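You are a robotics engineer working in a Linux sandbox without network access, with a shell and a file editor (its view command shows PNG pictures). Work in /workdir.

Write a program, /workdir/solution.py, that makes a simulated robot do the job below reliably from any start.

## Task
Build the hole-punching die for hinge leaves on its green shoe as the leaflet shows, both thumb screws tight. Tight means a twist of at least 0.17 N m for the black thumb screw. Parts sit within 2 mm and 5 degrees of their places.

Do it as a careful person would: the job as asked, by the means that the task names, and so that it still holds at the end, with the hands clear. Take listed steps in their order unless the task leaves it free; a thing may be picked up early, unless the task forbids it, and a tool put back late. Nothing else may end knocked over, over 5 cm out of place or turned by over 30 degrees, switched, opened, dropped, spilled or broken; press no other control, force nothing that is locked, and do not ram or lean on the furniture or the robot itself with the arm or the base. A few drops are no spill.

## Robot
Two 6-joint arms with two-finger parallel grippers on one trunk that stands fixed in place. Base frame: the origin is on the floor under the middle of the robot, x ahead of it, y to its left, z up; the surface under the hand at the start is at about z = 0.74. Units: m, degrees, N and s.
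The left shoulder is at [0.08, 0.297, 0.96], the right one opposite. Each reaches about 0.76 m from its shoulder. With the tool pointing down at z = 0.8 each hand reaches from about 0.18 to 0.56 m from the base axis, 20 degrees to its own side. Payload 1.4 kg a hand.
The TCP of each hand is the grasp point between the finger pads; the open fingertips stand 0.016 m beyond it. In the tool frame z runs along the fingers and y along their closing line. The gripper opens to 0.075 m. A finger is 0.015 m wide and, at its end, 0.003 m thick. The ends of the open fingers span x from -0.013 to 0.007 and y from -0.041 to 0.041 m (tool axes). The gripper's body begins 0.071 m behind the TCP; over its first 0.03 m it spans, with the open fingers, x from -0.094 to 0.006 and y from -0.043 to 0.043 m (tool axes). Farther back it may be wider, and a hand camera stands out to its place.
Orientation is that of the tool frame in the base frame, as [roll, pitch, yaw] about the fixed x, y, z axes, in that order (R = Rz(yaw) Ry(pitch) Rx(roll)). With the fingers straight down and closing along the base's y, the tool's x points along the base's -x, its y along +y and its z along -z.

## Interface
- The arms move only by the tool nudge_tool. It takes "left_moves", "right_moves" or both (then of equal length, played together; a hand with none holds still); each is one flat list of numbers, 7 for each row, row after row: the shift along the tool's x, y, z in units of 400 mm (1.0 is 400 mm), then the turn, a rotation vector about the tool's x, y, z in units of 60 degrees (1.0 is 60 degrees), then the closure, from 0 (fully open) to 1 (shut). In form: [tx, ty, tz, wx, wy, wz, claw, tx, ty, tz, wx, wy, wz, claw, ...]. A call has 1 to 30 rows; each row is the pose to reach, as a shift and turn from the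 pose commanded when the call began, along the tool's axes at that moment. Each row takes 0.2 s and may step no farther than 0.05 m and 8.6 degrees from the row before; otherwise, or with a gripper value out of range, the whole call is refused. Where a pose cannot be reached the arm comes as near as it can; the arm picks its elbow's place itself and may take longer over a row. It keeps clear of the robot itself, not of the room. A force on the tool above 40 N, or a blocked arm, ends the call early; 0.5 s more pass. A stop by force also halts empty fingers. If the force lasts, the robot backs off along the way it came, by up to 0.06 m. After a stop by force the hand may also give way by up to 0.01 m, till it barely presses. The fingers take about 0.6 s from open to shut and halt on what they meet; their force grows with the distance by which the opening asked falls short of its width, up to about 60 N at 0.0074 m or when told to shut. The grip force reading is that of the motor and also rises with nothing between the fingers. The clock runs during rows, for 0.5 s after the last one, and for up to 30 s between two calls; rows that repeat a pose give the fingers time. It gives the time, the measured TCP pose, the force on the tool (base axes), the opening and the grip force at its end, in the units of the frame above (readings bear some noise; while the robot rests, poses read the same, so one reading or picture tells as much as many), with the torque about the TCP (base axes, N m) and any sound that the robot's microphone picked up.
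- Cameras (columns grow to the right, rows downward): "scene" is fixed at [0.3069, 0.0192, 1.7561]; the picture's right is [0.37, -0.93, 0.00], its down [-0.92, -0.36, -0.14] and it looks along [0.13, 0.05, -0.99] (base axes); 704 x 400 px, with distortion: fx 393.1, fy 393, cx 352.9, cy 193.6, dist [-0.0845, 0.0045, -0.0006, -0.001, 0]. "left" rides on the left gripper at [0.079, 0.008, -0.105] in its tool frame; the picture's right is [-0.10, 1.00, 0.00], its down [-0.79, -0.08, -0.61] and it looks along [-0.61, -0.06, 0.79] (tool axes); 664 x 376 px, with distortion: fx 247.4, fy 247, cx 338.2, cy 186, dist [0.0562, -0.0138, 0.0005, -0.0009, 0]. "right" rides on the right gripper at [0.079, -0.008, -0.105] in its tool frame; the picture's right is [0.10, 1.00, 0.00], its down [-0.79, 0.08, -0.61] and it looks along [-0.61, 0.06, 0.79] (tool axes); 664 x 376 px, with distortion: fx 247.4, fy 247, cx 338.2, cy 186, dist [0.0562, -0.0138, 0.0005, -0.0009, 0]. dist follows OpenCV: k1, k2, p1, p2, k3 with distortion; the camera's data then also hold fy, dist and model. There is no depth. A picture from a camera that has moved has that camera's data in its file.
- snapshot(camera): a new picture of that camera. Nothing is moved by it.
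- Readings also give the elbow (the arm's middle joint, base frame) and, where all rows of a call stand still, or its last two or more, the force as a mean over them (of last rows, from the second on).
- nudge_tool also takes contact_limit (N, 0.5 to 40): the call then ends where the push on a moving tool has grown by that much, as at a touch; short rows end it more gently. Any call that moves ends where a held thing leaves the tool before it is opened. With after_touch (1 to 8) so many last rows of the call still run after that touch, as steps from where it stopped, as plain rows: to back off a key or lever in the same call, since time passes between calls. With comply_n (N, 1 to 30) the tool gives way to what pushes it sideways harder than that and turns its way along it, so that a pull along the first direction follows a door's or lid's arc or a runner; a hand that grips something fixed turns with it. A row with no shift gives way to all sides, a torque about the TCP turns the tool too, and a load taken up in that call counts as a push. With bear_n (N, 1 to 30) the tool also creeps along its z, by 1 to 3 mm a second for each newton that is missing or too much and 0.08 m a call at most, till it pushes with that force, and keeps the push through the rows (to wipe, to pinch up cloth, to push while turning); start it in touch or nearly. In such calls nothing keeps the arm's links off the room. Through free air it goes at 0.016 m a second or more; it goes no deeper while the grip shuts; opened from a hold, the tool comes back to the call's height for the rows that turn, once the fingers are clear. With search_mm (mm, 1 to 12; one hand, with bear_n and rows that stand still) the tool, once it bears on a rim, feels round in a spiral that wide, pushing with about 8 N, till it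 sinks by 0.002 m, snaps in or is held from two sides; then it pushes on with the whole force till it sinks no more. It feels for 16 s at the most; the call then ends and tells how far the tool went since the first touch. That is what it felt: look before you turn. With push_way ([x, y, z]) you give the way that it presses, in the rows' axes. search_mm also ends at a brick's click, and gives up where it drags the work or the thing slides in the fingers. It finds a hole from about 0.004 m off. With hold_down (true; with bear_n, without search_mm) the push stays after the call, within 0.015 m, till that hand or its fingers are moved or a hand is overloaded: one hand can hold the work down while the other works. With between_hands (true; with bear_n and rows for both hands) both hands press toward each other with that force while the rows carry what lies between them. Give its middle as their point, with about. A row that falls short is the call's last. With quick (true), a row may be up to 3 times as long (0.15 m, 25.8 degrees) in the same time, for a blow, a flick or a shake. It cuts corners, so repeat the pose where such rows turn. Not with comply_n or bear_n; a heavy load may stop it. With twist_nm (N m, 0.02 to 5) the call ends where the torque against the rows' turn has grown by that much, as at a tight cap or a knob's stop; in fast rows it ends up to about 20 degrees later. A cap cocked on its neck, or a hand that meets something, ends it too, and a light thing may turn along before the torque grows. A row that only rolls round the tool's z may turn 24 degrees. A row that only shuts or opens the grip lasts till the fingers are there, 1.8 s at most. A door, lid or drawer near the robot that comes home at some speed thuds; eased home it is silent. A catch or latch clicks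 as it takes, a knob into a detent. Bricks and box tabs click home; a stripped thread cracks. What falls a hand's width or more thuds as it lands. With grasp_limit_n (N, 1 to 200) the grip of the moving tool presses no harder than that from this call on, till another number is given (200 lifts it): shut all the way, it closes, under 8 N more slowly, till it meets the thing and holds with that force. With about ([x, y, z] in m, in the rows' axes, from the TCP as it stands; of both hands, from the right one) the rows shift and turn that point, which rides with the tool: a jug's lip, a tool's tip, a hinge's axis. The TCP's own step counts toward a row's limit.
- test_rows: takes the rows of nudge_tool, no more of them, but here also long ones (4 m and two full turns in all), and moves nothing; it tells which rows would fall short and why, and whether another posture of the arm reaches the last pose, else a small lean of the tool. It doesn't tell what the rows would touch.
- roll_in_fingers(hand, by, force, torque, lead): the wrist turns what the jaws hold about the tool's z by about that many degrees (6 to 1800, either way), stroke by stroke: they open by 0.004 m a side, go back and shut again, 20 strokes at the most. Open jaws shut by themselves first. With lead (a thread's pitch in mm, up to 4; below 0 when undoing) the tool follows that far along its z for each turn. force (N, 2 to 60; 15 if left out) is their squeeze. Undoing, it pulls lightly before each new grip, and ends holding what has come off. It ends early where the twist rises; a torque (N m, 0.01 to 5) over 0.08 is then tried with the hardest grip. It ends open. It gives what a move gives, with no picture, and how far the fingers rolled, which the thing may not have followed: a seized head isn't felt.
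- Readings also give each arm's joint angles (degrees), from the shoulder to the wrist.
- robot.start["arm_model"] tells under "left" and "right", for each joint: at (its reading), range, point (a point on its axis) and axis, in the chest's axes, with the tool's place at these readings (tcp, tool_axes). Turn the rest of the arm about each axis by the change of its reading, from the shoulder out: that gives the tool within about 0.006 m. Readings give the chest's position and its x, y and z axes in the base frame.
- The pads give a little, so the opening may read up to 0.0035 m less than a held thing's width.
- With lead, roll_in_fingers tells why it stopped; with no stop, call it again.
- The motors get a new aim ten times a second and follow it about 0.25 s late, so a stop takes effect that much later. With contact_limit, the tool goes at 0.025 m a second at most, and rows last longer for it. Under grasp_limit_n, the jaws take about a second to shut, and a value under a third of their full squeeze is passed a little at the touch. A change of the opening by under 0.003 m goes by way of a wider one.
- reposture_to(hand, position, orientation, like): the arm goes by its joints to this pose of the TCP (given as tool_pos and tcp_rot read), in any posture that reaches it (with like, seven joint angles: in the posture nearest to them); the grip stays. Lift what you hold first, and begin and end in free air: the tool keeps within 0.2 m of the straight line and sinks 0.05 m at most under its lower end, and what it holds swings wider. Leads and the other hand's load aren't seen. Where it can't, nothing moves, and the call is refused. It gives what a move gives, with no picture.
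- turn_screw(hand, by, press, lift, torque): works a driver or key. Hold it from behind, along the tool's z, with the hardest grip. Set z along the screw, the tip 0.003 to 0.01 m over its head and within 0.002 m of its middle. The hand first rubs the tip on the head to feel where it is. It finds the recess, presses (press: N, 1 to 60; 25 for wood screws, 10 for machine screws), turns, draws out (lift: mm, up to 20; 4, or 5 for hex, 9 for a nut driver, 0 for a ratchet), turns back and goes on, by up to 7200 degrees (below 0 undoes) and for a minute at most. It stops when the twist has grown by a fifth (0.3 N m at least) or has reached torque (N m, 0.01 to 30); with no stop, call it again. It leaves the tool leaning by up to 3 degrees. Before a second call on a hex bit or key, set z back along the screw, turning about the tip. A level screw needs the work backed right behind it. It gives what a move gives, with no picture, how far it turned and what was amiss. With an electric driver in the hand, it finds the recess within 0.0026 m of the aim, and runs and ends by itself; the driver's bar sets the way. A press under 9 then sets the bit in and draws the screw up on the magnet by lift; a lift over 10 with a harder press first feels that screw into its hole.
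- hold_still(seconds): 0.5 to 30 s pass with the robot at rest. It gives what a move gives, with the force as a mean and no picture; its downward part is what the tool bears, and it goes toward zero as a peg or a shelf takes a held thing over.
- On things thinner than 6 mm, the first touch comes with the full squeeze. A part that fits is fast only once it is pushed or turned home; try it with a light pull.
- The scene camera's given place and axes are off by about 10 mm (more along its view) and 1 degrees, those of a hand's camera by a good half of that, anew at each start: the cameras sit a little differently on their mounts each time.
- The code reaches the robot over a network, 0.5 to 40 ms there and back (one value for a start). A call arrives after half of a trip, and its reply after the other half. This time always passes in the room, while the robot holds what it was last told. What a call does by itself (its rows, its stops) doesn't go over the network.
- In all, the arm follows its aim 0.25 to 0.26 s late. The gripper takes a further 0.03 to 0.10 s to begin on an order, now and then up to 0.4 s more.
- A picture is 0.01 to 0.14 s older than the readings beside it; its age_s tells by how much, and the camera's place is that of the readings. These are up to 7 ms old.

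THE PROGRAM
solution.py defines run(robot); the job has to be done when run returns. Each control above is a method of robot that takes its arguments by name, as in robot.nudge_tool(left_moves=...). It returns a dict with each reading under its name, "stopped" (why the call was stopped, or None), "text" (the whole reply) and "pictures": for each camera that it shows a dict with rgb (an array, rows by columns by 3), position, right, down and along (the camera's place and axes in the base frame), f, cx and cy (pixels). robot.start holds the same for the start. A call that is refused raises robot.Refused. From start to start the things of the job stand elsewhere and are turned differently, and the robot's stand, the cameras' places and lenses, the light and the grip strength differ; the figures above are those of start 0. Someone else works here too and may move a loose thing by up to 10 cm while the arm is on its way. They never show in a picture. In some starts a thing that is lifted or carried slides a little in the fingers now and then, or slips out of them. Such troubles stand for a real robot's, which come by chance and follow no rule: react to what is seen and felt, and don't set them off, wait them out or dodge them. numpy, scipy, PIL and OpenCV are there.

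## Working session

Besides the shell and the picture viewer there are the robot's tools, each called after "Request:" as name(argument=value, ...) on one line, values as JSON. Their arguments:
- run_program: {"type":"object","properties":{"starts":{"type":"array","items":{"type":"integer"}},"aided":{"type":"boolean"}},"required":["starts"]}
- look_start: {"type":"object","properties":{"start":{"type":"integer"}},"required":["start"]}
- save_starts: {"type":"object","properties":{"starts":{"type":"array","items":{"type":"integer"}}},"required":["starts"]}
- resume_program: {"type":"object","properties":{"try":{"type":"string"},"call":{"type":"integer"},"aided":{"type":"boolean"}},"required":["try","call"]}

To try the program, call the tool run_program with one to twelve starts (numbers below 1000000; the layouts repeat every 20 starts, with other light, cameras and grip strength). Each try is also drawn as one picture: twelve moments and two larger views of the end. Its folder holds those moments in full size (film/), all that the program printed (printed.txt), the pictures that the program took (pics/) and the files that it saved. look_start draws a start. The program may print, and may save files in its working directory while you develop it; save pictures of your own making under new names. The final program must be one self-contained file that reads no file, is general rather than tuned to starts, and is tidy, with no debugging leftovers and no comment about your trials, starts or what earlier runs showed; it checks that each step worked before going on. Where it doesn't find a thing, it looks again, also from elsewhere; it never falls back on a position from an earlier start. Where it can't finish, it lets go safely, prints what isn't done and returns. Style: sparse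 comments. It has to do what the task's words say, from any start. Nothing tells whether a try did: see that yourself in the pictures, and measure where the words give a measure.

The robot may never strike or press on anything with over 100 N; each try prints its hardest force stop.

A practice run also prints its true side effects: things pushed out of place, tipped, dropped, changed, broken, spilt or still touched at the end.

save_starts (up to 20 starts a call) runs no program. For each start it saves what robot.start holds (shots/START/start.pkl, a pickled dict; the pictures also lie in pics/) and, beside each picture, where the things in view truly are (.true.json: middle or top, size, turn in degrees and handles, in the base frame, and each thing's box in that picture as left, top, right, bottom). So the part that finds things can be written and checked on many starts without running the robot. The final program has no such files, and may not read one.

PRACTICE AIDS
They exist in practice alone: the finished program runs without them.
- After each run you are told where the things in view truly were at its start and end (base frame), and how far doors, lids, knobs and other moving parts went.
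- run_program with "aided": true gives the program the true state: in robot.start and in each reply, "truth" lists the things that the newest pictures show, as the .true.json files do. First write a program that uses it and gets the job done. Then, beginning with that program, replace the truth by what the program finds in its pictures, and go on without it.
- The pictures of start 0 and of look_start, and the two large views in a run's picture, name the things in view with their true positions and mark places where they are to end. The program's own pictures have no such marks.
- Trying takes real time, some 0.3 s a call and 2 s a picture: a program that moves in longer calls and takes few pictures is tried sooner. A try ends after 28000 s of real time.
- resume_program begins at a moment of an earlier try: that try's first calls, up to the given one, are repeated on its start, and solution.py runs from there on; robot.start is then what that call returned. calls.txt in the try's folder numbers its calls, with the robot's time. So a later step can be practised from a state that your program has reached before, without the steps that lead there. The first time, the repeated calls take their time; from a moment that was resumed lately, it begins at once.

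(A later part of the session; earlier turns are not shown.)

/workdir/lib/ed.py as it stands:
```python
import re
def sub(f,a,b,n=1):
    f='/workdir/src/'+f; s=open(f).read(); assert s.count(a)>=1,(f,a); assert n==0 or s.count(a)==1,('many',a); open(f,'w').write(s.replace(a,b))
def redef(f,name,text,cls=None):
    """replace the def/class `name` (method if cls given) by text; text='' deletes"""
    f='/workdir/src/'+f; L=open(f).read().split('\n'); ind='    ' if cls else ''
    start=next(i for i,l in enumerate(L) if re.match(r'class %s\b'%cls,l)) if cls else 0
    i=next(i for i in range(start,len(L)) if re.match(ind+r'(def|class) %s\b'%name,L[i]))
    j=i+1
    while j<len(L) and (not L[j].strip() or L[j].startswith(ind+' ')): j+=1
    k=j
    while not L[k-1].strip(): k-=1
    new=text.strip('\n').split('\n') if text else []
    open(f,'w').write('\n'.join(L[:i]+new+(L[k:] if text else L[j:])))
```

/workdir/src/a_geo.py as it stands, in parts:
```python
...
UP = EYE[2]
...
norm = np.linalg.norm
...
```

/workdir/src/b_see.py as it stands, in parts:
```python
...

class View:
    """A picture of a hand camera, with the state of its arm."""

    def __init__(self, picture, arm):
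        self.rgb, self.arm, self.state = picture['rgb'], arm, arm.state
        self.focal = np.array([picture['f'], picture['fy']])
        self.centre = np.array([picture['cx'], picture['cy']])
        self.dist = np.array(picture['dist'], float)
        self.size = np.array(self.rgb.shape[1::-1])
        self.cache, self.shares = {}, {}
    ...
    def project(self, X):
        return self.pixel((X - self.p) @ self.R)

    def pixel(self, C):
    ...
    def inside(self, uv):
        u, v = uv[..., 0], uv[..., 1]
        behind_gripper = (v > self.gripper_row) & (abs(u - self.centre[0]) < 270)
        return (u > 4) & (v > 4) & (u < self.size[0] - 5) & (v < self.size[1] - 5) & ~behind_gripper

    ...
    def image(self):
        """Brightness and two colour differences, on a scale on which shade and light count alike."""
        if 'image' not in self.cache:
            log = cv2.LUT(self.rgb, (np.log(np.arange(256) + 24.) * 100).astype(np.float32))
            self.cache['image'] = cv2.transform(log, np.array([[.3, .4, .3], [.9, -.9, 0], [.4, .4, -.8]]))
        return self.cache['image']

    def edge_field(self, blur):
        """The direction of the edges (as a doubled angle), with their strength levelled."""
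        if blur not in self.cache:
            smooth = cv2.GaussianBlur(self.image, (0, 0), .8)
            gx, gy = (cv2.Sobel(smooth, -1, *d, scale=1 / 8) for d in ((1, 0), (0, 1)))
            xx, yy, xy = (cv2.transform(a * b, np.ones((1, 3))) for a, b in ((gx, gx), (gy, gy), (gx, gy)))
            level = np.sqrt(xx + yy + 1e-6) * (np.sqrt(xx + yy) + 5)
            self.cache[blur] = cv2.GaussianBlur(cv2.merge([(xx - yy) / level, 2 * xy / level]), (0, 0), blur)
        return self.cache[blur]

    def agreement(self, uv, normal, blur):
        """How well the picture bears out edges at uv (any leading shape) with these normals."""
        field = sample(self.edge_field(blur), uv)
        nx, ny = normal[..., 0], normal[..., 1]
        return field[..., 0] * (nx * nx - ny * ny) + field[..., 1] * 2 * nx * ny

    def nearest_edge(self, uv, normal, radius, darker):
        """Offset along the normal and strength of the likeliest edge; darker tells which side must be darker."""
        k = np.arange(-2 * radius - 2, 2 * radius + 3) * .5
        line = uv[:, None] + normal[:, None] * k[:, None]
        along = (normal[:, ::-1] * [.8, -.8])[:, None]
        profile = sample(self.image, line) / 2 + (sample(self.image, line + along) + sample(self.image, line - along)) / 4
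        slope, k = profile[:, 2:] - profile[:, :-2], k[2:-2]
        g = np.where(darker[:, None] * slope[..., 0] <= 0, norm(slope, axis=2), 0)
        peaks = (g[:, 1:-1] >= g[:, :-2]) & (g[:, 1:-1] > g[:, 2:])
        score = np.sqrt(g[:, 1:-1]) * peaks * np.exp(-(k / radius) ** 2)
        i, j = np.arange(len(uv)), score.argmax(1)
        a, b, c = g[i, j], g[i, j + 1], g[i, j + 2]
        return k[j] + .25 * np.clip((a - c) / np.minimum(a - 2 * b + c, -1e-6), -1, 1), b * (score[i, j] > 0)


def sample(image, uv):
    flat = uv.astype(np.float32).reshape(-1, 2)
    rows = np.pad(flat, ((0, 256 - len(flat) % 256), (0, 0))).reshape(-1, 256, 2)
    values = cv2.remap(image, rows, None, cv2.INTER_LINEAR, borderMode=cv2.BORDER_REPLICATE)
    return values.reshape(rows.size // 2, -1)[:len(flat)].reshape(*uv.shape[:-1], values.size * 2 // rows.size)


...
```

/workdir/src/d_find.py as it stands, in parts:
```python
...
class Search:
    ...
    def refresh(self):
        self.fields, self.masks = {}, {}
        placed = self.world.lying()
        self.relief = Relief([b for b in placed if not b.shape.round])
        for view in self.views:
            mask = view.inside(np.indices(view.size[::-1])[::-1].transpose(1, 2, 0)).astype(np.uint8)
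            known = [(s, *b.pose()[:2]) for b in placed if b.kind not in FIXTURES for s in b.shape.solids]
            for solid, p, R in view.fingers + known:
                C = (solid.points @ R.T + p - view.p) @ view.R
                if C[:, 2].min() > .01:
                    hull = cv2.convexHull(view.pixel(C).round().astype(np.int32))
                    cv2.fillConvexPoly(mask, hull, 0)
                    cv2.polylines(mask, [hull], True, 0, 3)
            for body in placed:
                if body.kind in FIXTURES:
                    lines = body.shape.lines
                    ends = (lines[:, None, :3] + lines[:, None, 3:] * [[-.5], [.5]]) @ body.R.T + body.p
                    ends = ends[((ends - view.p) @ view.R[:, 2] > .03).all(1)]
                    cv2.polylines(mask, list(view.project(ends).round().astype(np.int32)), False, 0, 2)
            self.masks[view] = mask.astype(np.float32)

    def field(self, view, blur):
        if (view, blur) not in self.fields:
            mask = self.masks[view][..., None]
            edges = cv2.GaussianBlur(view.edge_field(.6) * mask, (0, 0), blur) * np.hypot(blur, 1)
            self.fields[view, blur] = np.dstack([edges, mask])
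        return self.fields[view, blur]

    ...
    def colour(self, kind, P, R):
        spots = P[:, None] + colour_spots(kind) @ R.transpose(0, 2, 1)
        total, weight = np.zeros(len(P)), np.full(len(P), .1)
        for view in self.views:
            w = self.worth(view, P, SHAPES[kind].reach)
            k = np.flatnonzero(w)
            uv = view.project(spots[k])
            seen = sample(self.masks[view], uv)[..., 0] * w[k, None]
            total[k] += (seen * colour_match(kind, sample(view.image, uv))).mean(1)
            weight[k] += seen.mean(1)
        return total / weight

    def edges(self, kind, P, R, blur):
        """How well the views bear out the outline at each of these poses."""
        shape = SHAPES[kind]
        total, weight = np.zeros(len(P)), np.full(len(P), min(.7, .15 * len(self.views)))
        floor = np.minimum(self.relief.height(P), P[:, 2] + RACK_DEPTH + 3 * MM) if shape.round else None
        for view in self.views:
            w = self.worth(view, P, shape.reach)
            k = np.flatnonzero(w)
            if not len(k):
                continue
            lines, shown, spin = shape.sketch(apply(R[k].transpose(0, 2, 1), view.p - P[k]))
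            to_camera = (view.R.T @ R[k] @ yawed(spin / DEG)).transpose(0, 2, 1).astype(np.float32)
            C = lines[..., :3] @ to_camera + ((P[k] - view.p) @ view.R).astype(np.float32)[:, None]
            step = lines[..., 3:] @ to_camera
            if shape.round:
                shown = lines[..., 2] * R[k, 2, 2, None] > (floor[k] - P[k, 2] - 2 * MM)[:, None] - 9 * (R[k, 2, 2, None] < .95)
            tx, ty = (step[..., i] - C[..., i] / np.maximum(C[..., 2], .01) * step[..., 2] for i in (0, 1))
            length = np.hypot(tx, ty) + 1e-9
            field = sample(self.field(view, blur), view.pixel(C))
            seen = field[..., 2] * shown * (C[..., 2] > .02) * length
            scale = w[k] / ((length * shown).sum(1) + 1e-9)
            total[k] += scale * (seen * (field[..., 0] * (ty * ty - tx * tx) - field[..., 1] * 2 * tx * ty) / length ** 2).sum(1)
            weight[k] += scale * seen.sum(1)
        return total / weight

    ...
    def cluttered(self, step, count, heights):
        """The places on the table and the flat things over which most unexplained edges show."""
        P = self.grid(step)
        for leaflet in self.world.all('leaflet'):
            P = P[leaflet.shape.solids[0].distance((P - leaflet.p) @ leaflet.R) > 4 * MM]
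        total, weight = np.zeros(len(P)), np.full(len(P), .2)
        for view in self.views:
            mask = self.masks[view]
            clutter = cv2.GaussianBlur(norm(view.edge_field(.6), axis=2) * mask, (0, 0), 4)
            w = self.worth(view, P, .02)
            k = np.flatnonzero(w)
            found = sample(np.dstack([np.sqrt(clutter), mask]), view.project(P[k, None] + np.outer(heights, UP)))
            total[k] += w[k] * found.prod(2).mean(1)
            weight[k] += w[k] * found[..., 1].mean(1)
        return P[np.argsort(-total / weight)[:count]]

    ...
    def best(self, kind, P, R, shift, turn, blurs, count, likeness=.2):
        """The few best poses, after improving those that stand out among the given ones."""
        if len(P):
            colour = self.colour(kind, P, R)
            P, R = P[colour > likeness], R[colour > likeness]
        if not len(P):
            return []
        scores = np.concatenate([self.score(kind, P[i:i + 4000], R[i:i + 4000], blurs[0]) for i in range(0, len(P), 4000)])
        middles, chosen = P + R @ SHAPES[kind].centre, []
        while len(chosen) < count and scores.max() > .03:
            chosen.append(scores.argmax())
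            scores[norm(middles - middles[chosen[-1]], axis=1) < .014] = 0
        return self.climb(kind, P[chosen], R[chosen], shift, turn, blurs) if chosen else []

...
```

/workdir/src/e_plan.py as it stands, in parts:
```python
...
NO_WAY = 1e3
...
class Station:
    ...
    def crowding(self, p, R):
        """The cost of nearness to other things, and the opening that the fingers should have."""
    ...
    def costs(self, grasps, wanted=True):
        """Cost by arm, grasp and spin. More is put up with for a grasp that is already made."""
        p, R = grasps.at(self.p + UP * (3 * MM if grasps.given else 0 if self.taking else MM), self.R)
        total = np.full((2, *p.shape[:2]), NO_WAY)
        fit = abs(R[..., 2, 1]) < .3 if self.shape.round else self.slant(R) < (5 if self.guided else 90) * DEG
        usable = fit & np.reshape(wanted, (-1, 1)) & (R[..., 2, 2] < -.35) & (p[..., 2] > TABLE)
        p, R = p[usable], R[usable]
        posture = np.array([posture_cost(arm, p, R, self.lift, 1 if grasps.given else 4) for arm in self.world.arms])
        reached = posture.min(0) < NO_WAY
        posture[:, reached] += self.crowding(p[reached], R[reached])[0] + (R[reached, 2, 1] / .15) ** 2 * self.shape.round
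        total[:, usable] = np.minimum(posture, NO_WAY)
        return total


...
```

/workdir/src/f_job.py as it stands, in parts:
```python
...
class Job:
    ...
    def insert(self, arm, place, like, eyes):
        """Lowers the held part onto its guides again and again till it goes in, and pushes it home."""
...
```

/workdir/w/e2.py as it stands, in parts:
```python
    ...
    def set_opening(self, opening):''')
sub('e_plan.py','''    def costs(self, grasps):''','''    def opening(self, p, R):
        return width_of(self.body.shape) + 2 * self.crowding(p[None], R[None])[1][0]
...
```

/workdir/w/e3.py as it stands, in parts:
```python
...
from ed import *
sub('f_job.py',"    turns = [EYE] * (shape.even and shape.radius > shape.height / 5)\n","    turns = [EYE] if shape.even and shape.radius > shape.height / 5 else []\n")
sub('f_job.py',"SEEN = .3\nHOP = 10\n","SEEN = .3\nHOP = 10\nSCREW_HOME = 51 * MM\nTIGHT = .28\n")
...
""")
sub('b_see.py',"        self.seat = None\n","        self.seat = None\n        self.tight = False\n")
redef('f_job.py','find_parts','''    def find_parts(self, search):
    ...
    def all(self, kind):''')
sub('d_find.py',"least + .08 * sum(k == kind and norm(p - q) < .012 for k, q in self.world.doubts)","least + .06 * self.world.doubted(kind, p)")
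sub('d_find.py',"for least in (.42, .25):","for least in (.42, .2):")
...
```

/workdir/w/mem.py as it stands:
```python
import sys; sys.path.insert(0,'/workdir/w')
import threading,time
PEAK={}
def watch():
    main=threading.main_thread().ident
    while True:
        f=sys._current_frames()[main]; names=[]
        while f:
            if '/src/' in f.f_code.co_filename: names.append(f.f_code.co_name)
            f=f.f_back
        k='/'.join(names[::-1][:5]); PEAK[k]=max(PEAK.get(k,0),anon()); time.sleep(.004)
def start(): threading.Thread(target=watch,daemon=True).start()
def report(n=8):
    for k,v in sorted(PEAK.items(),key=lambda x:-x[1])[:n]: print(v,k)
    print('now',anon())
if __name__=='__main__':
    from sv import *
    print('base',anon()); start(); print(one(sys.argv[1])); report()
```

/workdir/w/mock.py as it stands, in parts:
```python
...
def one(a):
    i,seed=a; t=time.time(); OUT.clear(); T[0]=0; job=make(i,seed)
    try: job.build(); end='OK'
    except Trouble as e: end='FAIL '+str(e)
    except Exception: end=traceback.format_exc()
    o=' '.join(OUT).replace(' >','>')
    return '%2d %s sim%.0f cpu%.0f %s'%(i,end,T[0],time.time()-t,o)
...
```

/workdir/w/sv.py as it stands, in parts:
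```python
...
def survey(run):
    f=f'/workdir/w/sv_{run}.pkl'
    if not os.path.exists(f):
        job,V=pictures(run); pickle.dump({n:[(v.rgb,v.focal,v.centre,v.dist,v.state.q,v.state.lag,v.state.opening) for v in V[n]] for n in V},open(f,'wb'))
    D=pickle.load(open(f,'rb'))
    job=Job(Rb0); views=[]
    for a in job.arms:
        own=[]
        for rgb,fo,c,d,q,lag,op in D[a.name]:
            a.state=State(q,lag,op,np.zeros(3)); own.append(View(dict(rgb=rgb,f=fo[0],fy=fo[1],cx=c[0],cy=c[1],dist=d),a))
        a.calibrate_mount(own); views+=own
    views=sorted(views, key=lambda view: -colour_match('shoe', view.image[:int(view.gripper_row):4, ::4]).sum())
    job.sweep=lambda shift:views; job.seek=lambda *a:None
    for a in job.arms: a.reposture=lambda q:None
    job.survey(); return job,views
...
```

```bash
cd /workdir; cp -r src w/src_028; python - <<'EOF'
import sys; sys.path.insert(0,'lib')
from ed import *
sub('b_see.py','''class View:
''','''class Field:
    """Values for each pixel of a picture, within a span, kept as whole numbers to save memory."""

    def __init__(self, values, span, kind=np.uint8):
        self.zero = np.iinfo(kind).max // 2
        self.unit = span / self.zero
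        self.data = (values / self.unit + self.zero + .5).clip(0, 2 * self.zero).astype(kind)

    def values(self):
        return (self.data.astype(np.float32) - self.zero) * self.unit

    def at(self, uv):
        flat = uv.astype(np.float32).reshape(-1, 2)
        rows = np.pad(flat, ((0, 256 - len(flat) % 256), (0, 0))).reshape(-1, 256, 2)
        found = cv2.remap(self.data, rows, None, cv2.INTER_LINEAR, borderMode=cv2.BORDER_REPLICATE)
        found = found.reshape(rows.size // 2, -1)[:len(flat)].reshape(*uv.shape[:-1], found.size * 2 // rows.size)
        return (found.astype(np.float32) - self.zero) * self.unit


class View:
''')
redef('b_see.py','sample','')
sub('b_see.py',"self.cache['image'] = cv2.transform(log, np.array([[.3, .4, .3], [.9, -.9, 0], [.4, .4, -.8]]))","self.cache['image'] = Field(cv2.transform(log, np.array([[.3, .4, .3], [.9, -.9, 0], [.4, .4, -.8]])), 600, np.uint16)")
sub('b_see.py',"cv2.GaussianBlur(self.image, (0, 0), .8)","cv2.GaussianBlur(self.image.values(), (0, 0), .8)")
sub('b_see.py',"self.cache[blur] = cv2.GaussianBlur(cv2.merge([(xx - yy) / level, 2 * xy / level]), (0, 0), blur)","self.cache[blur] = Field(cv2.GaussianBlur(cv2.merge([(xx - yy) / level, 2 * xy / level]), (0, 0), blur), 1)")
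sub('b_see.py',"sample(self.edge_field(blur), uv)","self.edge_field(blur).at(uv)")
sub('b_see.py',"sample(self.image, line) / 2 + (sample(self.image, line + along) + sample(self.image, line - along)) / 4","self.image.at(line) / 2 + (self.image.at(line + along) + self.image.at(line - along)) / 4")
sub('d_find.py',"self.masks[view] = mask.astype(np.float32)","self.masks[view] = Field(mask[..., None].astype(np.float32), 1)")
sub('d_find.py',"""            mask = self.masks[view][..., None]
            edges = cv2.GaussianBlur(view.edge_field(.6) * mask, (0, 0), blur) * np.hypot(blur, 1)
            self.fields[view, blur] = np.dstack([edges, mask])""","""            mask = self.masks[view].values()
            edges = cv2.GaussianBlur(view.edge_field(.6).values() * mask, (0, 0), blur) * math.hypot(blur, 1)
            self.fields[view, blur] = Field(np.dstack([edges, mask]), 2.54)""")
sub('d_find.py',"sample(self.masks[view], uv)[..., 0]","self.masks[view].at(uv)[..., 0]")
sub('d_find.py',"sample(view.image, uv)","view.image.at(uv)")
sub('d_find.py',"sample(self.field(view, blur), view.pixel(C))","self.field(view, blur).at(view.pixel(C))")
sub('d_find.py',"""            mask = self.masks[view]
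            clutter = cv2.GaussianBlur(norm(view.edge_field(.6), axis=2) * mask, (0, 0), 4)""","""            mask = self.masks[view].values()[..., 0]
            clutter = cv2.GaussianBlur(norm(view.edge_field(.6).values(), axis=2) * mask, (0, 0), 4)""")
sub('d_find.py',"sample(np.dstack([np.sqrt(clutter), mask]), view.project(P[k, None] + np.outer(heights, UP)))","Field(np.dstack([np.sqrt(clutter), mask]), 1).at(view.project(P[k, None] + np.outer(heights, UP)))")
sub('d_find.py',"P[i:i + 4000], R[i:i + 4000], blurs[0]) for i in range(0, len(P), 4000)","P[i:i + 1000], R[i:i + 1000], blurs[0]) for i in range(0, len(P), 1000)")
sub('d_find.py',"mask = view.inside(np.indices(view.size[::-1])[::-1].transpose(1, 2, 0)).astype(np.uint8)","mask = view.inside(np.indices(view.size[::-1], np.int16)[::-1].transpose(1, 2, 0)).astype(np.uint8)")
sub('f_job.py',"view.image[:int(view.gripper_row):4, ::4]","view.image.values()[:int(view.gripper_row):4, ::4]")
EOF
sed -i 's/view.image\[:int/view.image.values()[:int/' w/sv.py; head -20 src/a_geo.py
```

```text
"""Builds the hole-punching die: dowels, die plate, bushes, pillars, springs, punch plate, punches, top plate, screws.

One Kalman filter holds the errors of both arms and the poses of all things. It is fed by fitting the things'
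edges to the pictures of the hand cameras. Lengths are in m, joint angles in degrees.
"""
import cv2
import numpy as np
from scipy.spatial import ConvexHull
from scipy.spatial.transform import Rotation

MM = 1e-3
DEG = np.pi / 180
EYE = np.eye(3)
UP = EYE[2]
TABLE = 0.74
norm = np.linalg.norm


# ---------------------------------------------------------------- geometry
```

```bash
cd /workdir; sed -i 's/\* math.hypot(blur, 1)/* (blur ** 2 + 1) ** .5/' src/d_find.py; python w/mem.py 023_start7 & 
cat > w/mem2.py <<'EOF'
import sys; sys.path.insert(0,'/workdir/w')
import mem
from mock import *
mem.start(); print(one((int(sys.argv[1]),0))[:100]); mem.report()
EOF
python w/mem2.py 7; wait
```

```text
base 44
start7 r[-19 282] t[ -10 -270] l[201  77] (screw) ~punch[ 1. -3.  1.]9 traces 0 47s
143 survey/find_fixture/fixture/best/climb
142 survey/find_parts/refit/fit/outlines
142 survey/find_parts/refit/fit/align
142 survey/find_parts/refit/fit/locate
142 survey/find_parts/refit/fit/correct
142 survey/find_parts/refit/fit
142 survey/find_parts/refit/wander
142 survey/find_parts/settle/tie/observe
now 142
 7 OK sim767 cpu83 doL:1>0 doL:1>0 diPR:6>1 buL:3>0 buL:3>0 buR:3>0 piL:1>0 piL:1>1 spL:1>0 spL:2>1 
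267 build/advance/fetch/costs/crowding
111 build/advance/fetch/costs
105 build/advance/fetch/leaving/costs
103 build/advance/tighten/swing_about/costs
101 build/advance/fetch/leaving/station
101 build/advance/fetch/take/__init__
101 build/advance/fetch/take/opening
101 build/advance/fetch/take/relief
now 54
```

```bash
cd /workdir; python - <<'EOF'
import sys; sys.path.insert(0,'lib')
from ed import *
sub('e_plan.py',"""        reached = posture.min(0) < NO_WAY
        posture[:, reached] += self.crowding(p[reached], R[reached])[0] + (R[reached, 2, 1] / .15) ** 2 * self.shape.round
""","""        reached = np.flatnonzero(posture.min(0) < NO_WAY)
        for k in np.array_split(reached, len(reached) // 1000 + 1):
            posture[:, k] += self.crowding(p[k], R[k])[0] + (R[k, 2, 1] / .15) ** 2 * self.shape.round
""")
EOF
python w/mem2.py 7 & python w/sv.py 023_start1 ; wait; python w/sv.py 023_start13 023_start18 023_start19 023_start4 017_start31 017_start36
```

```text
start1 r[-19 282] t[ -10 -270] l[ 206 -132] (screw) traces 0 49s
 7 OK sim767 cpu80 doL:1>0 doL:1>0 diPR:6>1 buL:3>0 buL:3>0 buR:3>0 piL:1>0 piL:1>1 spL:1>0 spL:2>1 
63 build/advance/point/pose
63 build/advance/fetch/__init__/__init__
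63 build/advance/fetch/costs/at
63 build/advance/fetch/costs/posture_cost
63 build/advance/fetch/costs/crowding
63 build/advance/fetch/costs
63 build/advance/fetch/leaving/station
63 build/advance/fetch/leaving/costs
now 63
start13 r[-20 282] t[ -10 -270] l[199 -77] ~punch[-3.  2.  1.]-16 (screw) traces 0 39s
start18 r[-20 281] t[ -10 -270] l[228  -4] (screw) traces 0 38s
start19 r[-20 281] t[ -11 -270] l[215 -58] traces 0 43s
start4 r[-19 281] t[ -10 -270] l[203  78] (screw) -bush[0.706, -0.126] traces 1 49s
start31 r[-19 281] t[ -10 -270] l[220   6] (screw) traces 0 37s
start36 r[-19 281] t[ -10 -270] l[201   5] (screw) traces 0 40s
```

Request:
run_program(starts=[41,47,53,57,58,59,44,51,52,46,43,40], aided=true)

```text
start 41: the program ran to its end; ended at 1165 s after 604 calls; force stops 0; side effects: none; picture: runs/029_start41/film.png
truly, at the start (base frame, m): guide pillar middle [0.535, 0.43, 0.794], turned -90.0 degrees; dowel middle [0.535, 0.32, 0.766], turned -90.0 degrees; red die spring middle [0.412, -0.059, 0.763], turned -103.0 degrees; guide pillar middle [0.535, 0.37, 0.794], turned -90.0 degrees; dowel middle [0.535, 0.275, 0.766], turned -90.0 degrees; red die spring middle [0.61, 0.448, 0.763], turned 81.0 degrees; black die plate middle [0.413, -0.189, 0.763], turned -90.0 degrees; gold die bush middle [0.45, 0.246, 0.749], turned -152.0 degrees; hole punch middle [0.329, 0.395, 0.76], turned -32.0 degrees; gold die bush middle [0.621, 0.061, 0.749], turned 54.0 degrees; hole punch middle [0.551, 0.04, 0.765], turned -52.0 degrees; gold die bush middle [0.313, -0.121, 0.749], turned 12.0 degrees; hole punch middle [0.544, 0.231, 0.745], turned -106.0 degrees; silver punch plate middle [0.506, -0.193, 0.763], turned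 -82.0 degrees; blue top plate middle [0.346, -0.005, 0.747], turned -80.0 degrees; black thumb screw middle [0.387, 0.159, 0.759], turned 117.0 degrees
truly, at the end (base frame, m): guide pillar middle [0.505, 0.002, 0.791], turned -146.0 degrees; dowel middle [0.505, 0.029, 0.763], turned -124.0 degrees; red die spring middle [0.506, 0.147, 0.785], turned -75.0 degrees; guide pillar middle [0.505, 0.146, 0.791], turned -124.0 degrees; dowel middle [0.505, 0.121, 0.763], turned -101.0 degrees; red die spring middle [0.505, 0.002, 0.785], turned 37.0 degrees; black die plate middle [0.505, 0.075, 0.767], turned -90.0 degrees; gold die bush middle [0.504, 0.101, 0.771], turned -153.0 degrees; hole punch middle [0.506, 0.074, 0.806], turned -82.0 degrees; gold die bush middle [0.505, 0.049, 0.771], turned 52.0 degrees; hole punch middle [0.551, 0.04, 0.765], turned -52.0 degrees; gold die bush middle [0.504, 0.075, 0.771], turned -13.0 degrees; hole punch middle [0.273, -0.001, 0.745], turned -173.0 degrees; silver punch plate middle [0.506, 0.074, 0.813], turned -90.0 degrees; blue top plate middle [0.362, 0.065, 0.747], turned -78.0 degrees; black thumb screw middle [0.387, 0.159, 0.759], turned 117.0 degrees

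start 47: the program ran to its end; ended at 2045 s after 1126 calls; force stops 0; side effects: none; picture: runs/029_start47/film.png
truly, at the start (base frame, m): guide pillar middle [0.485, 0.38, 0.794], turned -90.0 degrees; dowel middle [0.485, 0.27, 0.766], turned -90.0 degrees; red die spring middle [0.331, -0.075, 0.763], turned 151.0 degrees; guide pillar middle [0.485, 0.32, 0.794], turned -90.0 degrees; dowel middle [0.485, 0.225, 0.766], turned -90.0 degrees; red die spring middle [0.558, 0.074, 0.763], turned -164.0 degrees; black die plate middle [0.37, -0.245, 0.763], turned -90.0 degrees; gold die bush middle [0.269, -0.271, 0.749], turned -157.0 degrees; hole punch middle [0.256, 0.305, 0.76], turned -60.0 degrees; gold die bush middle [0.279, 0.129, 0.749], turned 82.0 degrees; hole punch middle [0.323, 0.141, 0.76], turned 178.0 degrees; gold die bush middle [0.393, 0.083, 0.749], turned -36.0 degrees; hole punch middle [0.319, -0.023, 0.76], turned 173.0 degrees; silver punch plate middle [0.442, -0.243, 0.763], turned -100.0 degrees; blue top plate middle [0.579, -0.141, 0.752], turned -81.0 degrees; black thumb screw middle [0.502, 0.108, 0.764], turned -140.0 degrees
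truly, at the end (base frame, m): guide pillar middle [0.456, 0.097, 0.791], turned -125.0 degrees; dowel middle [0.455, 0.071, 0.763], turned -124.0 degrees; red die spring middle [0.456, 0.097, 0.785], turned -180.0 degrees; guide pillar middle [0.454, -0.047, 0.791], turned -131.0 degrees; dowel middle [0.455, -0.021, 0.763], turned -124.0 degrees; red die spring middle [0.454, -0.047, 0.785], turned -173.0 degrees; black die plate middle [0.454, 0.025, 0.767], turned -90.0 degrees; gold die bush middle [0.454, -0.001, 0.771], turned -42.0 degrees; gold die bush middle [0.454, 0.051, 0.771], turned 43.0 degrees; gold die bush middle [0.454, 0.025, 0.771], turned -60.0 degrees; silver punch plate middle [0.455, 0.025, 0.813], turned -92.0 degrees; blue top plate middle [0.455, 0.025, 0.825], turned -92.0 degrees; black thumb screw middle [0.454, -0.021, 0.832], turned 134.0 degrees; black thumb screw middle [0.456, 0.071, 0.832], turned -14.0 degrees

start 53: the program ran to its end; ended at 388 s after 218 calls; force stops 0; side effects: none; picture: runs/029_start53/film.png
truly, at the start (base frame, m): guide pillar middle [0.435, 0.38, 0.794], turned -90.0 degrees; dowel middle [0.435, 0.27, 0.766], turned -90.0 degrees; red die spring middle [0.299, 0.13, 0.763], turned -79.0 degrees; guide pillar middle [0.435, 0.32, 0.794], turned -90.0 degrees; dowel middle [0.435, 0.225, 0.766], turned -90.0 degrees; red die spring middle [0.513, 0.145, 0.763], turned -136.0 degrees; black die plate middle [0.317, -0.246, 0.763], turned -88.0 degrees; gold die bush middle [0.61, 0.201, 0.749], turned -109.0 degrees; hole punch middle [0.465, 0.298, 0.76], turned 100.0 degrees; gold die bush middle [0.465, -0.124, 0.749], turned -48.0 degrees; hole punch middle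 [0.226, 0.144, 0.76], turned 29.0 degrees; gold die bush middle [0.235, -0.21, 0.749], turned -113.0 degrees; hole punch middle [0.348, 0.177, 0.76], turned 112.0 degrees; silver punch plate middle [0.451, -0.251, 0.763], turned -87.0 degrees; blue top plate middle [0.284, -0.064, 0.75], turned 42.0 degrees; black thumb screw middle [0.258, 0.184, 0.759], turned -103.0 degrees
truly, at the end (base frame, m): guide pillar middle [0.435, 0.38, 0.794], turned -90.0 degrees; dowel middle [0.405, -0.021, 0.763], turned -146.0 degrees; red die spring middle [0.299, 0.13, 0.763], turned -79.0 degrees; guide pillar middle [0.435, 0.32, 0.794], turned -90.0 degrees; dowel middle [0.405, 0.071, 0.763], turned -117.0 degrees; red die spring middle [0.513, 0.145, 0.763], turned -136.0 degrees; black die plate middle [0.404, 0.025, 0.767], turned -90.0 degrees; gold die bush middle [0.61, 0.201, 0.749], turned -109.0 degrees; hole punch middle [0.465, 0.298, 0.76], turned 100.0 degrees; gold die bush middle [0.404, 0.025, 0.771], turned -24.0 degrees; hole punch middle [0.226, 0.144, 0.76], turned 29.0 degrees; gold die bush middle [0.254, -0.004, 0.749], turned -104.0 degrees; hole punch middle [0.348, 0.177, 0.76], turned 112.0 degrees; silver punch plate middle [0.451, -0.251, 0.763], turned -87.0 degrees; blue top plate middle [0.284, -0.064, 0.75], turned 42.0 degrees; black thumb screw middle [0.258, 0.184, 0.759], turned -103.0 degrees

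start 57: the program ran to its end; ended at 2028 s after 1035 calls; force stops 0; side effects: none; picture: runs/029_start57/film.png
truly, at the start (base frame, m): guide pillar middle [0.535, 0.43, 0.794], turned -90.0 degrees; dowel middle [0.535, 0.32, 0.766], turned -90.0 degrees; red die spring middle [0.363, 0.091, 0.763], turned -158.0 degrees; guide pillar middle [0.535, 0.37, 0.794], turned -90.0 degrees; dowel middle [0.535, 0.275, 0.766], turned -90.0 degrees; red die spring middle [0.364, 0.272, 0.763], turned -26.0 degrees; black die plate middle [0.44, -0.169, 0.763], turned -91.0 degrees; gold die bush middle [0.351, 0.035, 0.749], turned -174.0 degrees; hole punch middle [0.634, 0.251, 0.76], turned 140.0 degrees; gold die bush middle [0.428, 0.008, 0.749], turned 1.0 degrees; hole punch middle [0.738, 0.294, 0.76], turned 108.0 degrees; gold die bush middle [0.335, -0.16, 0.749], turned -176.0 degrees; hole punch middle [0.632, 0.363, 0.76], turned 151.0 degrees; silver punch plate middle [0.514, -0.186, 0.763], turned -90.0 degrees; blue top plate middle [0.628, -0.183, 0.753], turned 87.0 degrees; black thumb screw middle [0.37, 0.178, 0.759], turned 10.0 degrees
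truly, at the end (base frame, m): guide pillar middle [0.505, 0.004, 0.791], turned -146.0 degrees; dowel middle [0.505, 0.121, 0.763], turned -123.0 degrees; red die spring middle [0.505, 0.004, 0.785], turned -151.0 degrees; guide pillar middle [0.505, 0.148, 0.791], turned -123.0 degrees; dowel middle [0.505, 0.029, 0.763], turned -124.0 degrees; red die spring middle [0.505, 0.148, 0.785], turned -45.0 degrees; black die plate middle [0.504, 0.075, 0.767], turned -90.0 degrees; gold die bush middle [0.504, 0.075, 0.771], turned -101.0 degrees; hole punch middle [0.634, 0.251, 0.76], turned 140.0 degrees; gold die bush middle [0.504, 0.101, 0.771], turned -12.0 degrees; hole punch middle [0.738, 0.294, 0.76], turned 108.0 degrees; gold die bush middle [0.504, 0.049, 0.771], turned -167.0 degrees; hole punch middle [0.506, 0.077, 0.806], turned 175.0 degrees; silver punch plate middle [0.506, 0.077, 0.813], turned -90.0 degrees; blue top plate middle [0.628, -0.183, 0.753], turned 87.0 degrees; black thumb screw middle [0.37, 0.178, 0.759], turned 10.0 degrees

start 58: the program ran to its end; ended at 1682 s after 871 calls; force stops 0; side effects: none; picture: runs/029_start58/film.png
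truly, at the start (base frame, m): guide pillar middle [0.435, 0.33, 0.794], turned -90.0 degrees; dowel middle [0.435, 0.22, 0.766], turned -90.0 degrees; red die spring middle [0.298, 0.011, 0.763], turned 164.0 degrees; guide pillar middle [0.435, 0.27, 0.794], turned -90.0 degrees; dowel middle [0.435, 0.175, 0.766], turned -90.0 degrees; red die spring middle [0.546, -0.011, 0.763], turned -128.0 degrees; black die plate middle [0.314, -0.296, 0.763], turned -89.0 degrees; gold die bush middle [0.509, 0.06, 0.749], turned -19.0 degrees; hole punch middle [0.433, 0.124, 0.745], turned -180.0 degrees; gold die bush middle [0.522, 0.135, 0.749], turned -98.0 degrees; hole punch middle [0.395, 0.377, 0.76], turned 43.0 degrees; gold die bush middle [0.307, 0.109, 0.749], turned 101.0 degrees; hole punch middle [0.349, 0.126, 0.76], turned -106.0 degrees; silver punch plate middle [0.384, -0.289, 0.763], turned -92.0 degrees; blue top plate middle [0.553, -0.35, 0.753], turned -132.0 degrees; black thumb screw middle [0.261, 0.097, 0.759], turned -145.0 degrees
truly, at the end (base frame, m): guide pillar middle [0.404, -0.096, 0.791], turned -146.0 degrees; dowel middle [0.405, 0.021, 0.763], turned -123.0 degrees; red die spring middle [0.405, 0.048, 0.785], turned 140.0 degrees; guide pillar middle [0.406, 0.048, 0.791], turned -125.0 degrees; dowel middle [0.405, -0.071, 0.763], turned -123.0 degrees; red die spring middle [0.404, -0.096, 0.785], turned -120.0 degrees; black die plate middle [0.405, -0.024, 0.767], turned -90.0 degrees; gold die bush middle [0.404, -0.05, 0.771], turned -50.0 degrees; gold die bush middle [0.404, 0.001, 0.771], turned -102.0 degrees; gold die bush middle [0.404, -0.025, 0.771], turned 48.0 degrees; silver punch plate middle [0.405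, -0.024, 0.813], turned -91.0 degrees; blue top plate middle [0.404, -0.024, 0.825], turned -91.0 degrees; black thumb screw middle [0.406, 0.022, 0.832], turned -165.0 degrees; black thumb screw middle [0.404, -0.07, 0.832], turned -27.0 degrees

start 59: the program ran to its end; ended at 2605 s after 1435 calls; force stops 0; side effects: none; picture: runs/029_start59/film.png
truly, at the start (base frame, m): guide pillar middle [0.485, 0.43, 0.794], turned -90.0 degrees; dowel middle [0.485, 0.32, 0.766], turned -90.0 degrees; red die spring middle [0.344, 0.365, 0.763], turned 84.0 degrees; guide pillar middle [0.485, 0.37, 0.794], turned -90.0 degrees; dowel middle [0.485, 0.275, 0.766], turned -90.0 degrees; red die spring middle [0.556, 0.148, 0.763], turned 4.0 degrees; black die plate middle [0.378, -0.2, 0.763], turned -85.0 degrees; gold die bush middle [0.539, 0.201, 0.749], turned 148.0 degrees; hole punch middle [0.415, 0.245, 0.76], turned 25.0 degrees; hole punch middle [0.584, 0.311, 0.76], turned -59.0 degrees; gold die bush middle [0.519, -0.044, 0.749], turned 91.0 degrees; hole punch middle [0.29, 0.103, 0.76], turned 79.0 degrees; silver punch plate middle [0.45, -0.191, 0.763], turned -89.0 degrees; blue top plate middle [0.566, -0.184, 0.766], turned 87.0 degrees; black thumb screw middle [0.283, 0.244, 0.759], turned -170.0 degrees; black thumb screw middle [0.293, 0.19, 0.759], turned 94.0 degrees
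truly, at the end (base frame, m): guide pillar middle [0.454, 0.147, 0.791], turned -168.0 degrees; dowel middle [0.455, 0.029, 0.763], turned -124.0 degrees; red die spring middle [0.454, 0.147, 0.785], turned 48.0 degrees; guide pillar middle [0.454, 0.003, 0.791], turned -146.0 degrees; dowel middle [0.455, 0.121, 0.763], turned -100.0 degrees; red die spring middle [0.454, 0.003, 0.785], turned -20.0 degrees; black die plate middle [0.454, 0.075, 0.767], turned -90.0 degrees; gold die bush middle [0.454, 0.075, 0.771], turned 82.0 degrees; gold die bush middle [0.455, 0.049, 0.771], turned -146.0 degrees; gold die bush middle [0.455, 0.101, 0.771], turned 83.0 degrees; silver punch plate middle [0.454, 0.076, 0.813], turned -90.0 degrees; blue top plate middle [0.453, 0.076, 0.825], turned 90.0 degrees; black thumb screw middle [0.454, 0.122, 0.837], turned 177.0 degrees; black thumb screw middle [0.454, 0.03, 0.837], turned 81.0 degrees; leaflet middle [0.764, 0.031, 0.873], turned -82.0 degrees

start 44: the program ran to its end; ended at 1271 s after 608 calls; force stops 0; side effects: none; picture: runs/029_start44/film.png
truly, at the start (base frame, m): guide pillar middle [0.585, 0.28, 0.794], turned -90.0 degrees; dowel middle [0.585, 0.17, 0.766], turned -90.0 degrees; red die spring middle [0.372, 0.045, 0.763], turned -43.0 degrees; guide pillar middle [0.585, 0.22, 0.794], turned -90.0 degrees; dowel middle [0.585, 0.125, 0.766], turned -90.0 degrees; red die spring middle [0.33, -0.185, 0.763], turned -7.0 degrees; black die plate middle [0.47, -0.345, 0.763], turned -90.0 degrees; gold die bush middle [0.435, -0.037, 0.749], turned -37.0 degrees; hole punch middle [0.652, 0.049, 0.76], turned 71.0 degrees; gold die bush middle [0.706, -0.126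, 0.749], turned -147.0 degrees; hole punch middle [0.413, 0.227, 0.76], turned 99.0 degrees; gold die bush middle [0.646, -0.152, 0.749], turned 46.0 degrees; hole punch middle [0.491, -0.093, 0.76], turned 46.0 degrees; silver punch plate middle [0.537, -0.349, 0.763], turned -90.0 degrees; blue top plate middle [0.429, -0.153, 0.747], turned 97.0 degrees; black thumb screw middle [0.41, 0.304, 0.759], turned 178.0 degrees
truly, at the end (base frame, m): guide pillar middle [0.555, -0.003, 0.791], turned -126.0 degrees; dowel middle [0.555, -0.029, 0.763], turned -123.0 degrees; red die spring middle [0.372, 0.045, 0.763], turned -43.0 degrees; guide pillar middle [0.547, 0.228, 0.77], turned -99.0 degrees; dowel middle [0.555, -0.121, 0.763], turned -146.0 degrees; red die spring middle [0.33, -0.185, 0.763], turned -7.0 degrees; black die plate middle [0.554, -0.076, 0.767], turned -90.0 degrees; gold die bush middle [0.554, -0.076, 0.771], turned -51.0 degrees; hole punch middle [0.652, 0.049, 0.76], turned 71.0 degrees; gold die bush middle [0.555, -0.102, 0.771], turned -119.0 degrees; hole punch middle [0.413, 0.227, 0.76], turned 99.0 degrees; gold die bush middle [0.555, -0.05, 0.771], turned 108.0 degrees; hole punch middle [0.491, -0.093, 0.76], turned 46.0 degrees; silver punch plate middle [0.537, -0.349, 0.763], turned -90.0 degrees; blue top plate middle [0.429, -0.153, 0.747], turned 97.0 degrees; black thumb screw middle [0.41, 0.304, 0.759], turned 178.0 degrees

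start 51: the program ran to its end; ended at 1834 s after 954 calls; force stops 0; side effects: none; picture: runs/029_start51/film.png
truly, at the start (base frame, m): guide pillar middle [0.485, 0.23, 0.794], turned -90.0 degrees; dowel middle [0.485, 0.12, 0.766], turned -90.0 degrees; red die spring middle [0.291, -0.092, 0.763], turned -96.0 degrees; guide pillar middle [0.485, 0.17, 0.794], turned -90.0 degrees; dowel middle [0.485, 0.075, 0.766], turned -90.0 degrees; red die spring middle [0.553, -0.115, 0.763], turned -178.0 degrees; black die plate middle [0.376, -0.404, 0.763], turned -86.0 degrees; gold die bush middle [0.257, -0.308, 0.749], turned -71.0 degrees; hole punch middle [0.343, 0.004, 0.76], turned -117.0 degrees; gold die bush middle [0.389, 0.034, 0.749], turned 39.0 degrees; hole punch middle [0.409, 0.293, 0.76], turned -75.0 degrees; gold die bush middle [0.266, -0.194, 0.749], turned 46.0 degrees; hole punch middle [0.282, -0.13, 0.76], turned 151.0 degrees; silver punch plate middle [0.445, -0.395, 0.763], turned -90.0 degrees; blue top plate middle [0.574, -0.406, 0.76], turned 9.0 degrees; black thumb screw middle [0.313, 0.15, 0.759], turned -30.0 degrees
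truly, at the end (base frame, m): guide pillar middle [0.454, -0.197, 0.791], turned -125.0 degrees; dowel middle [0.455, -0.171, 0.763], turned -124.0 degrees; red die spring middle [0.456, -0.054, 0.785], turned -101.0 degrees; guide pillar middle [0.456, -0.053, 0.791], turned -125.0 degrees; dowel middle [0.455, -0.079, 0.763], turned -101.0 degrees; red die spring middle [0.454, -0.197, 0.785], turned -172.0 degrees; black die plate middle [0.454, -0.126, 0.767], turned 90.0 degrees; gold die bush middle [0.454, -0.1, 0.771], turned 31.0 degrees; gold die bush middle [0.454, -0.152, 0.771], turned 41.0 degrees; gold die bush middle [0.454, -0.126, 0.771], turned 41.0 degrees; silver punch plate middle [0.455, -0.126, 0.813], turned 88.0 degrees; blue top plate middle [0.455, -0.126, 0.825], turned 88.0 degrees; black thumb screw middle [0.456, -0.08, 0.832], turned -100.0 degrees; black thumb screw middle [0.454, -0.172, 0.832], turned -53.0 degrees

start 52: the program ran to its end; ended at 1487 s after 706 calls; force stops 0; side effects: none; picture: runs/029_start52/film.png
truly, at the start (base frame, m): guide pillar middle [0.435, 0.23, 0.794], turned -90.0 degrees; dowel middle [0.435, 0.12, 0.766], turned -90.0 degrees; red die spring middle [0.247, 0.193, 0.763], turned 18.0 degrees; guide pillar middle [0.435, 0.17, 0.794], turned -90.0 degrees; dowel middle [0.435, 0.075, 0.766], turned -90.0 degrees; red die spring middle [0.28, -0.165, 0.763], turned -29.0 degrees; black die plate middle [0.338, -0.388, 0.763], turned -92.0 degrees; gold die bush middle [0.246, -0.256, 0.749], turned -128.0 degrees; hole punch middle [0.47, 0.224, 0.76], turned 157.0 degrees; gold die bush middle [0.306, -0.031, 0.749], turned 10.0 degrees; hole punch middle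 [0.53, -0.072, 0.76], turned -160.0 degrees; gold die bush middle [0.342, -0.196, 0.749], turned 179.0 degrees; hole punch middle [0.517, -0.024, 0.76], turned 8.0 degrees; silver punch plate middle [0.403, -0.392, 0.763], turned -91.0 degrees; blue top plate middle [0.496, -0.442, 0.764], turned -113.0 degrees; black thumb screw middle [0.21, 0.089, 0.759], turned 114.0 degrees
truly, at the end (base frame, m): guide pillar middle [0.406, -0.054, 0.791], turned -132.0 degrees; red die spring middle [0.404, -0.197, 0.785], turned -90.0 degrees; guide pillar middle [0.404, -0.197, 0.791], turned -124.0 degrees; dowel middle [0.405, -0.079, 0.763], turned -101.0 degrees; red die spring middle [0.406, -0.053, 0.785], turned -30.0 degrees; black die plate middle [0.404, -0.126, 0.767], turned 90.0 degrees; gold die bush middle [0.404, -0.152, 0.771], turned -102.0 degrees; gold die bush middle [0.404, -0.126, 0.771], turned -11.0 degrees; gold die bush middle [0.404, -0.1, 0.771], turned -112.0 degrees; silver punch plate middle [0.405, -0.126, 0.813], turned 88.0 degrees; blue top plate middle [0.405, -0.126, 0.825], turned -92.0 degrees; black thumb screw middle [0.403, -0.172, 0.832], turned 117.0 degrees; black thumb screw middle [0.406, -0.08, 0.832], turned 77.0 degrees; door leaf middle [0.6, 0.6, 0.798], turned 90.0 degrees; steel pivot pin middle [0.495, 0.735, 0.786], turned -90.0 degrees

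start 46: the program ran to its end; ended at 1351 s after 658 calls; force stops 0; side effects: none; picture: runs/029_start46/film.png
truly, at the start (base frame, m): guide pillar middle [0.435, 0.23, 0.794], turned -90.0 degrees; dowel middle [0.435, 0.12, 0.766], turned -90.0 degrees; red die spring middle [0.243, 0.178, 0.763], turned -78.0 degrees; guide pillar middle [0.435, 0.17, 0.794], turned -90.0 degrees; dowel middle [0.435, 0.075, 0.766], turned -90.0 degrees; red die spring middle [0.532, -0.045, 0.763], turned 110.0 degrees; black die plate middle [0.322, -0.397, 0.763], turned -91.0 degrees; gold die bush middle [0.31, -0.181, 0.749], turned -56.0 degrees; hole punch middle [0.224, -0.058, 0.76], turned 107.0 degrees; gold die bush middle [0.272, 0.089, 0.749], turned 135.0 degrees; hole punch middle [0.328, -0.133, 0.76], turned 15.0 degrees; gold die bush middle [0.276, -0.144, 0.749], turned -112.0 degrees; hole punch middle [0.279, -0.012, 0.76], turned 104.0 degrees; silver punch plate middle [0.389, -0.386, 0.763], turned -89.0 degrees; blue top plate middle [0.492, -0.294, 0.758], turned -121.0 degrees; black thumb screw middle [0.237, 0.007, 0.759], turned -121.0 degrees
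truly, at the end (base frame, m): guide pillar middle [0.406, -0.053, 0.791], turned -125.0 degrees; dowel middle [0.405, -0.079, 0.763], turned -142.0 degrees; red die spring middle [0.404, -0.197, 0.785], turned -51.0 degrees; guide pillar middle [0.404, -0.197, 0.791], turned -127.0 degrees; dowel middle [0.405, -0.171, 0.763], turned -121.0 degrees; red die spring middle [0.406, -0.053, 0.785], turned 117.0 degrees; black die plate middle [0.405, -0.126, 0.767], turned 90.0 degrees; gold die bush middle [0.405, -0.1, 0.771], turned -16.0 degrees; gold die bush middle [0.405, -0.152, 0.771], turned 145.0 degrees; gold die bush middle [0.405, -0.126, 0.771], turned -121.0 degrees; silver punch plate middle [0.405, -0.125, 0.813], turned 88.0 degrees; blue top plate middle [0.405, -0.125, 0.825], turned -92.0 degrees; black thumb screw middle [0.406, -0.079, 0.832], turned -161.0 degrees; black thumb screw middle [0.404, -0.171, 0.832], turned 7.0 degrees

start 43: the program ran to its end; ended at 2369 s after 1311 calls; force stops 0; side effects: none; picture: runs/029_start43/film.png
truly, at the start (base frame, m): guide pillar middle [0.535, 0.23, 0.794], turned -90.0 degrees; dowel middle [0.535, 0.12, 0.766], turned -90.0 degrees; red die spring middle [0.386, 0.051, 0.763], turned -68.0 degrees; guide pillar middle [0.535, 0.17, 0.794], turned -90.0 degrees; dowel middle [0.535, 0.075, 0.766], turned -90.0 degrees; red die spring middle [0.317, 0.137, 0.763], turned -59.0 degrees; black die plate middle [0.424, -0.389, 0.763], turned -93.0 degrees; gold die bush middle [0.527, 0.03, 0.749], turned 103.0 degrees; hole punch middle [0.63, 0.049, 0.76], turned -40.0 degrees; gold die bush middle [0.652, -0.307, 0.749], turned -11.0 degrees; hole punch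 middle [0.368, -0.034, 0.76], turned 81.0 degrees; gold die bush middle [0.416, -0.244, 0.749], turned -27.0 degrees; hole punch middle [0.369, 0.209, 0.76], turned 62.0 degrees; silver punch plate middle [0.492, -0.389, 0.763], turned -85.0 degrees; blue top plate middle [0.627, -0.472, 0.754], turned 19.0 degrees; black thumb screw middle [0.384, -0.075, 0.759], turned -36.0 degrees
truly, at the end (base frame, m): guide pillar middle [0.506, -0.053, 0.791], turned -125.0 degrees; dowel middle [0.505, -0.171, 0.763], turned -107.0 degrees; red die spring middle [0.506, -0.053, 0.785], turned -89.0 degrees; guide pillar middle [0.504, -0.197, 0.791], turned 169.0 degrees; dowel middle [0.505, -0.079, 0.763], turned -96.0 degrees; red die spring middle [0.504, -0.197, 0.785], turned -102.0 degrees; black die plate middle [0.505, -0.126, 0.767], turned 90.0 degrees; gold die bush middle [0.505, -0.151, 0.771], turned 95.0 degrees; gold die bush middle [0.504, -0.1, 0.771], turned 44.0 degrees; gold die bush middle [0.505, -0.126, 0.771], turned -18.0 degrees; silver punch plate middle [0.505, -0.124, 0.813], turned 88.0 degrees; blue top plate middle [0.505, -0.124, 0.825], turned 88.0 degrees; black thumb screw middle [0.506, -0.079, 0.832], turned -78.0 degrees; black thumb screw middle [0.503, -0.17, 0.832], turned -86.0 degrees

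start 40: the program ran to its end; ended at 1908 s after 1073 calls; force stops 0; side effects: none; picture: runs/029_start40/film.png
truly, at the start (base frame, m): guide pillar middle [0.535, 0.38, 0.794], turned -90.0 degrees; dowel middle [0.535, 0.27, 0.766], turned -90.0 degrees; red die spring middle [0.327, 0.079, 0.763], turned 47.0 degrees; guide pillar middle [0.535, 0.32, 0.794], turned -90.0 degrees; dowel middle [0.535, 0.225, 0.766], turned -90.0 degrees; red die spring middle [0.594, 0.181, 0.763], turned 21.0 degrees; black die plate middle [0.416, -0.271, 0.763], turned -92.0 degrees; gold die bush middle [0.325, 0.253, 0.749], turned 68.0 degrees; hole punch middle [0.37, 0.261, 0.76], turned 102.0 degrees; gold die bush middle [0.606, 0.023, 0.749], turned 16.0 degrees; hole punch middle [0.449, 0.025, 0.76], turned -137.0 degrees; gold die bush middle [0.666, 0.104, 0.749], turned -34.0 degrees; hole punch middle [0.375, 0.056, 0.76], turned 165.0 degrees; silver punch plate middle [0.485, -0.247, 0.763], turned -86.0 degrees; blue top plate middle [0.57, -0.114, 0.754], turned -99.0 degrees; black thumb screw middle [0.338, 0.311, 0.759], turned 18.0 degrees
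truly, at the end (base frame, m): guide pillar middle [0.504, -0.047, 0.791], turned -146.0 degrees; dowel middle [0.505, 0.071, 0.763], turned -101.0 degrees; red die spring middle [0.506, 0.097, 0.785], turned 63.0 degrees; guide pillar middle [0.506, 0.097, 0.791], turned -102.0 degrees; dowel middle [0.505, -0.021, 0.763], turned -118.0 degrees; red die spring middle [0.504, -0.047, 0.785], turned -7.0 degrees; black die plate middle [0.504, 0.025, 0.767], turned -90.0 degrees; gold die bush middle [0.505, 0.025, 0.771], turned 46.0 degrees; gold die bush middle [0.504, 0.051, 0.771], turned -15.0 degrees; gold die bush middle [0.505, -0.001, 0.771], turned -52.0 degrees; silver punch plate middle [0.505, 0.026, 0.813], turned -92.0 degrees; blue top plate middle [0.505, 0.026, 0.825], turned -92.0 degrees; black thumb screw middle [0.504, -0.02, 0.832], turned -55.0 degrees; black thumb screw middle [0.506, 0.072, 0.832], turned 44.0 degrees
```

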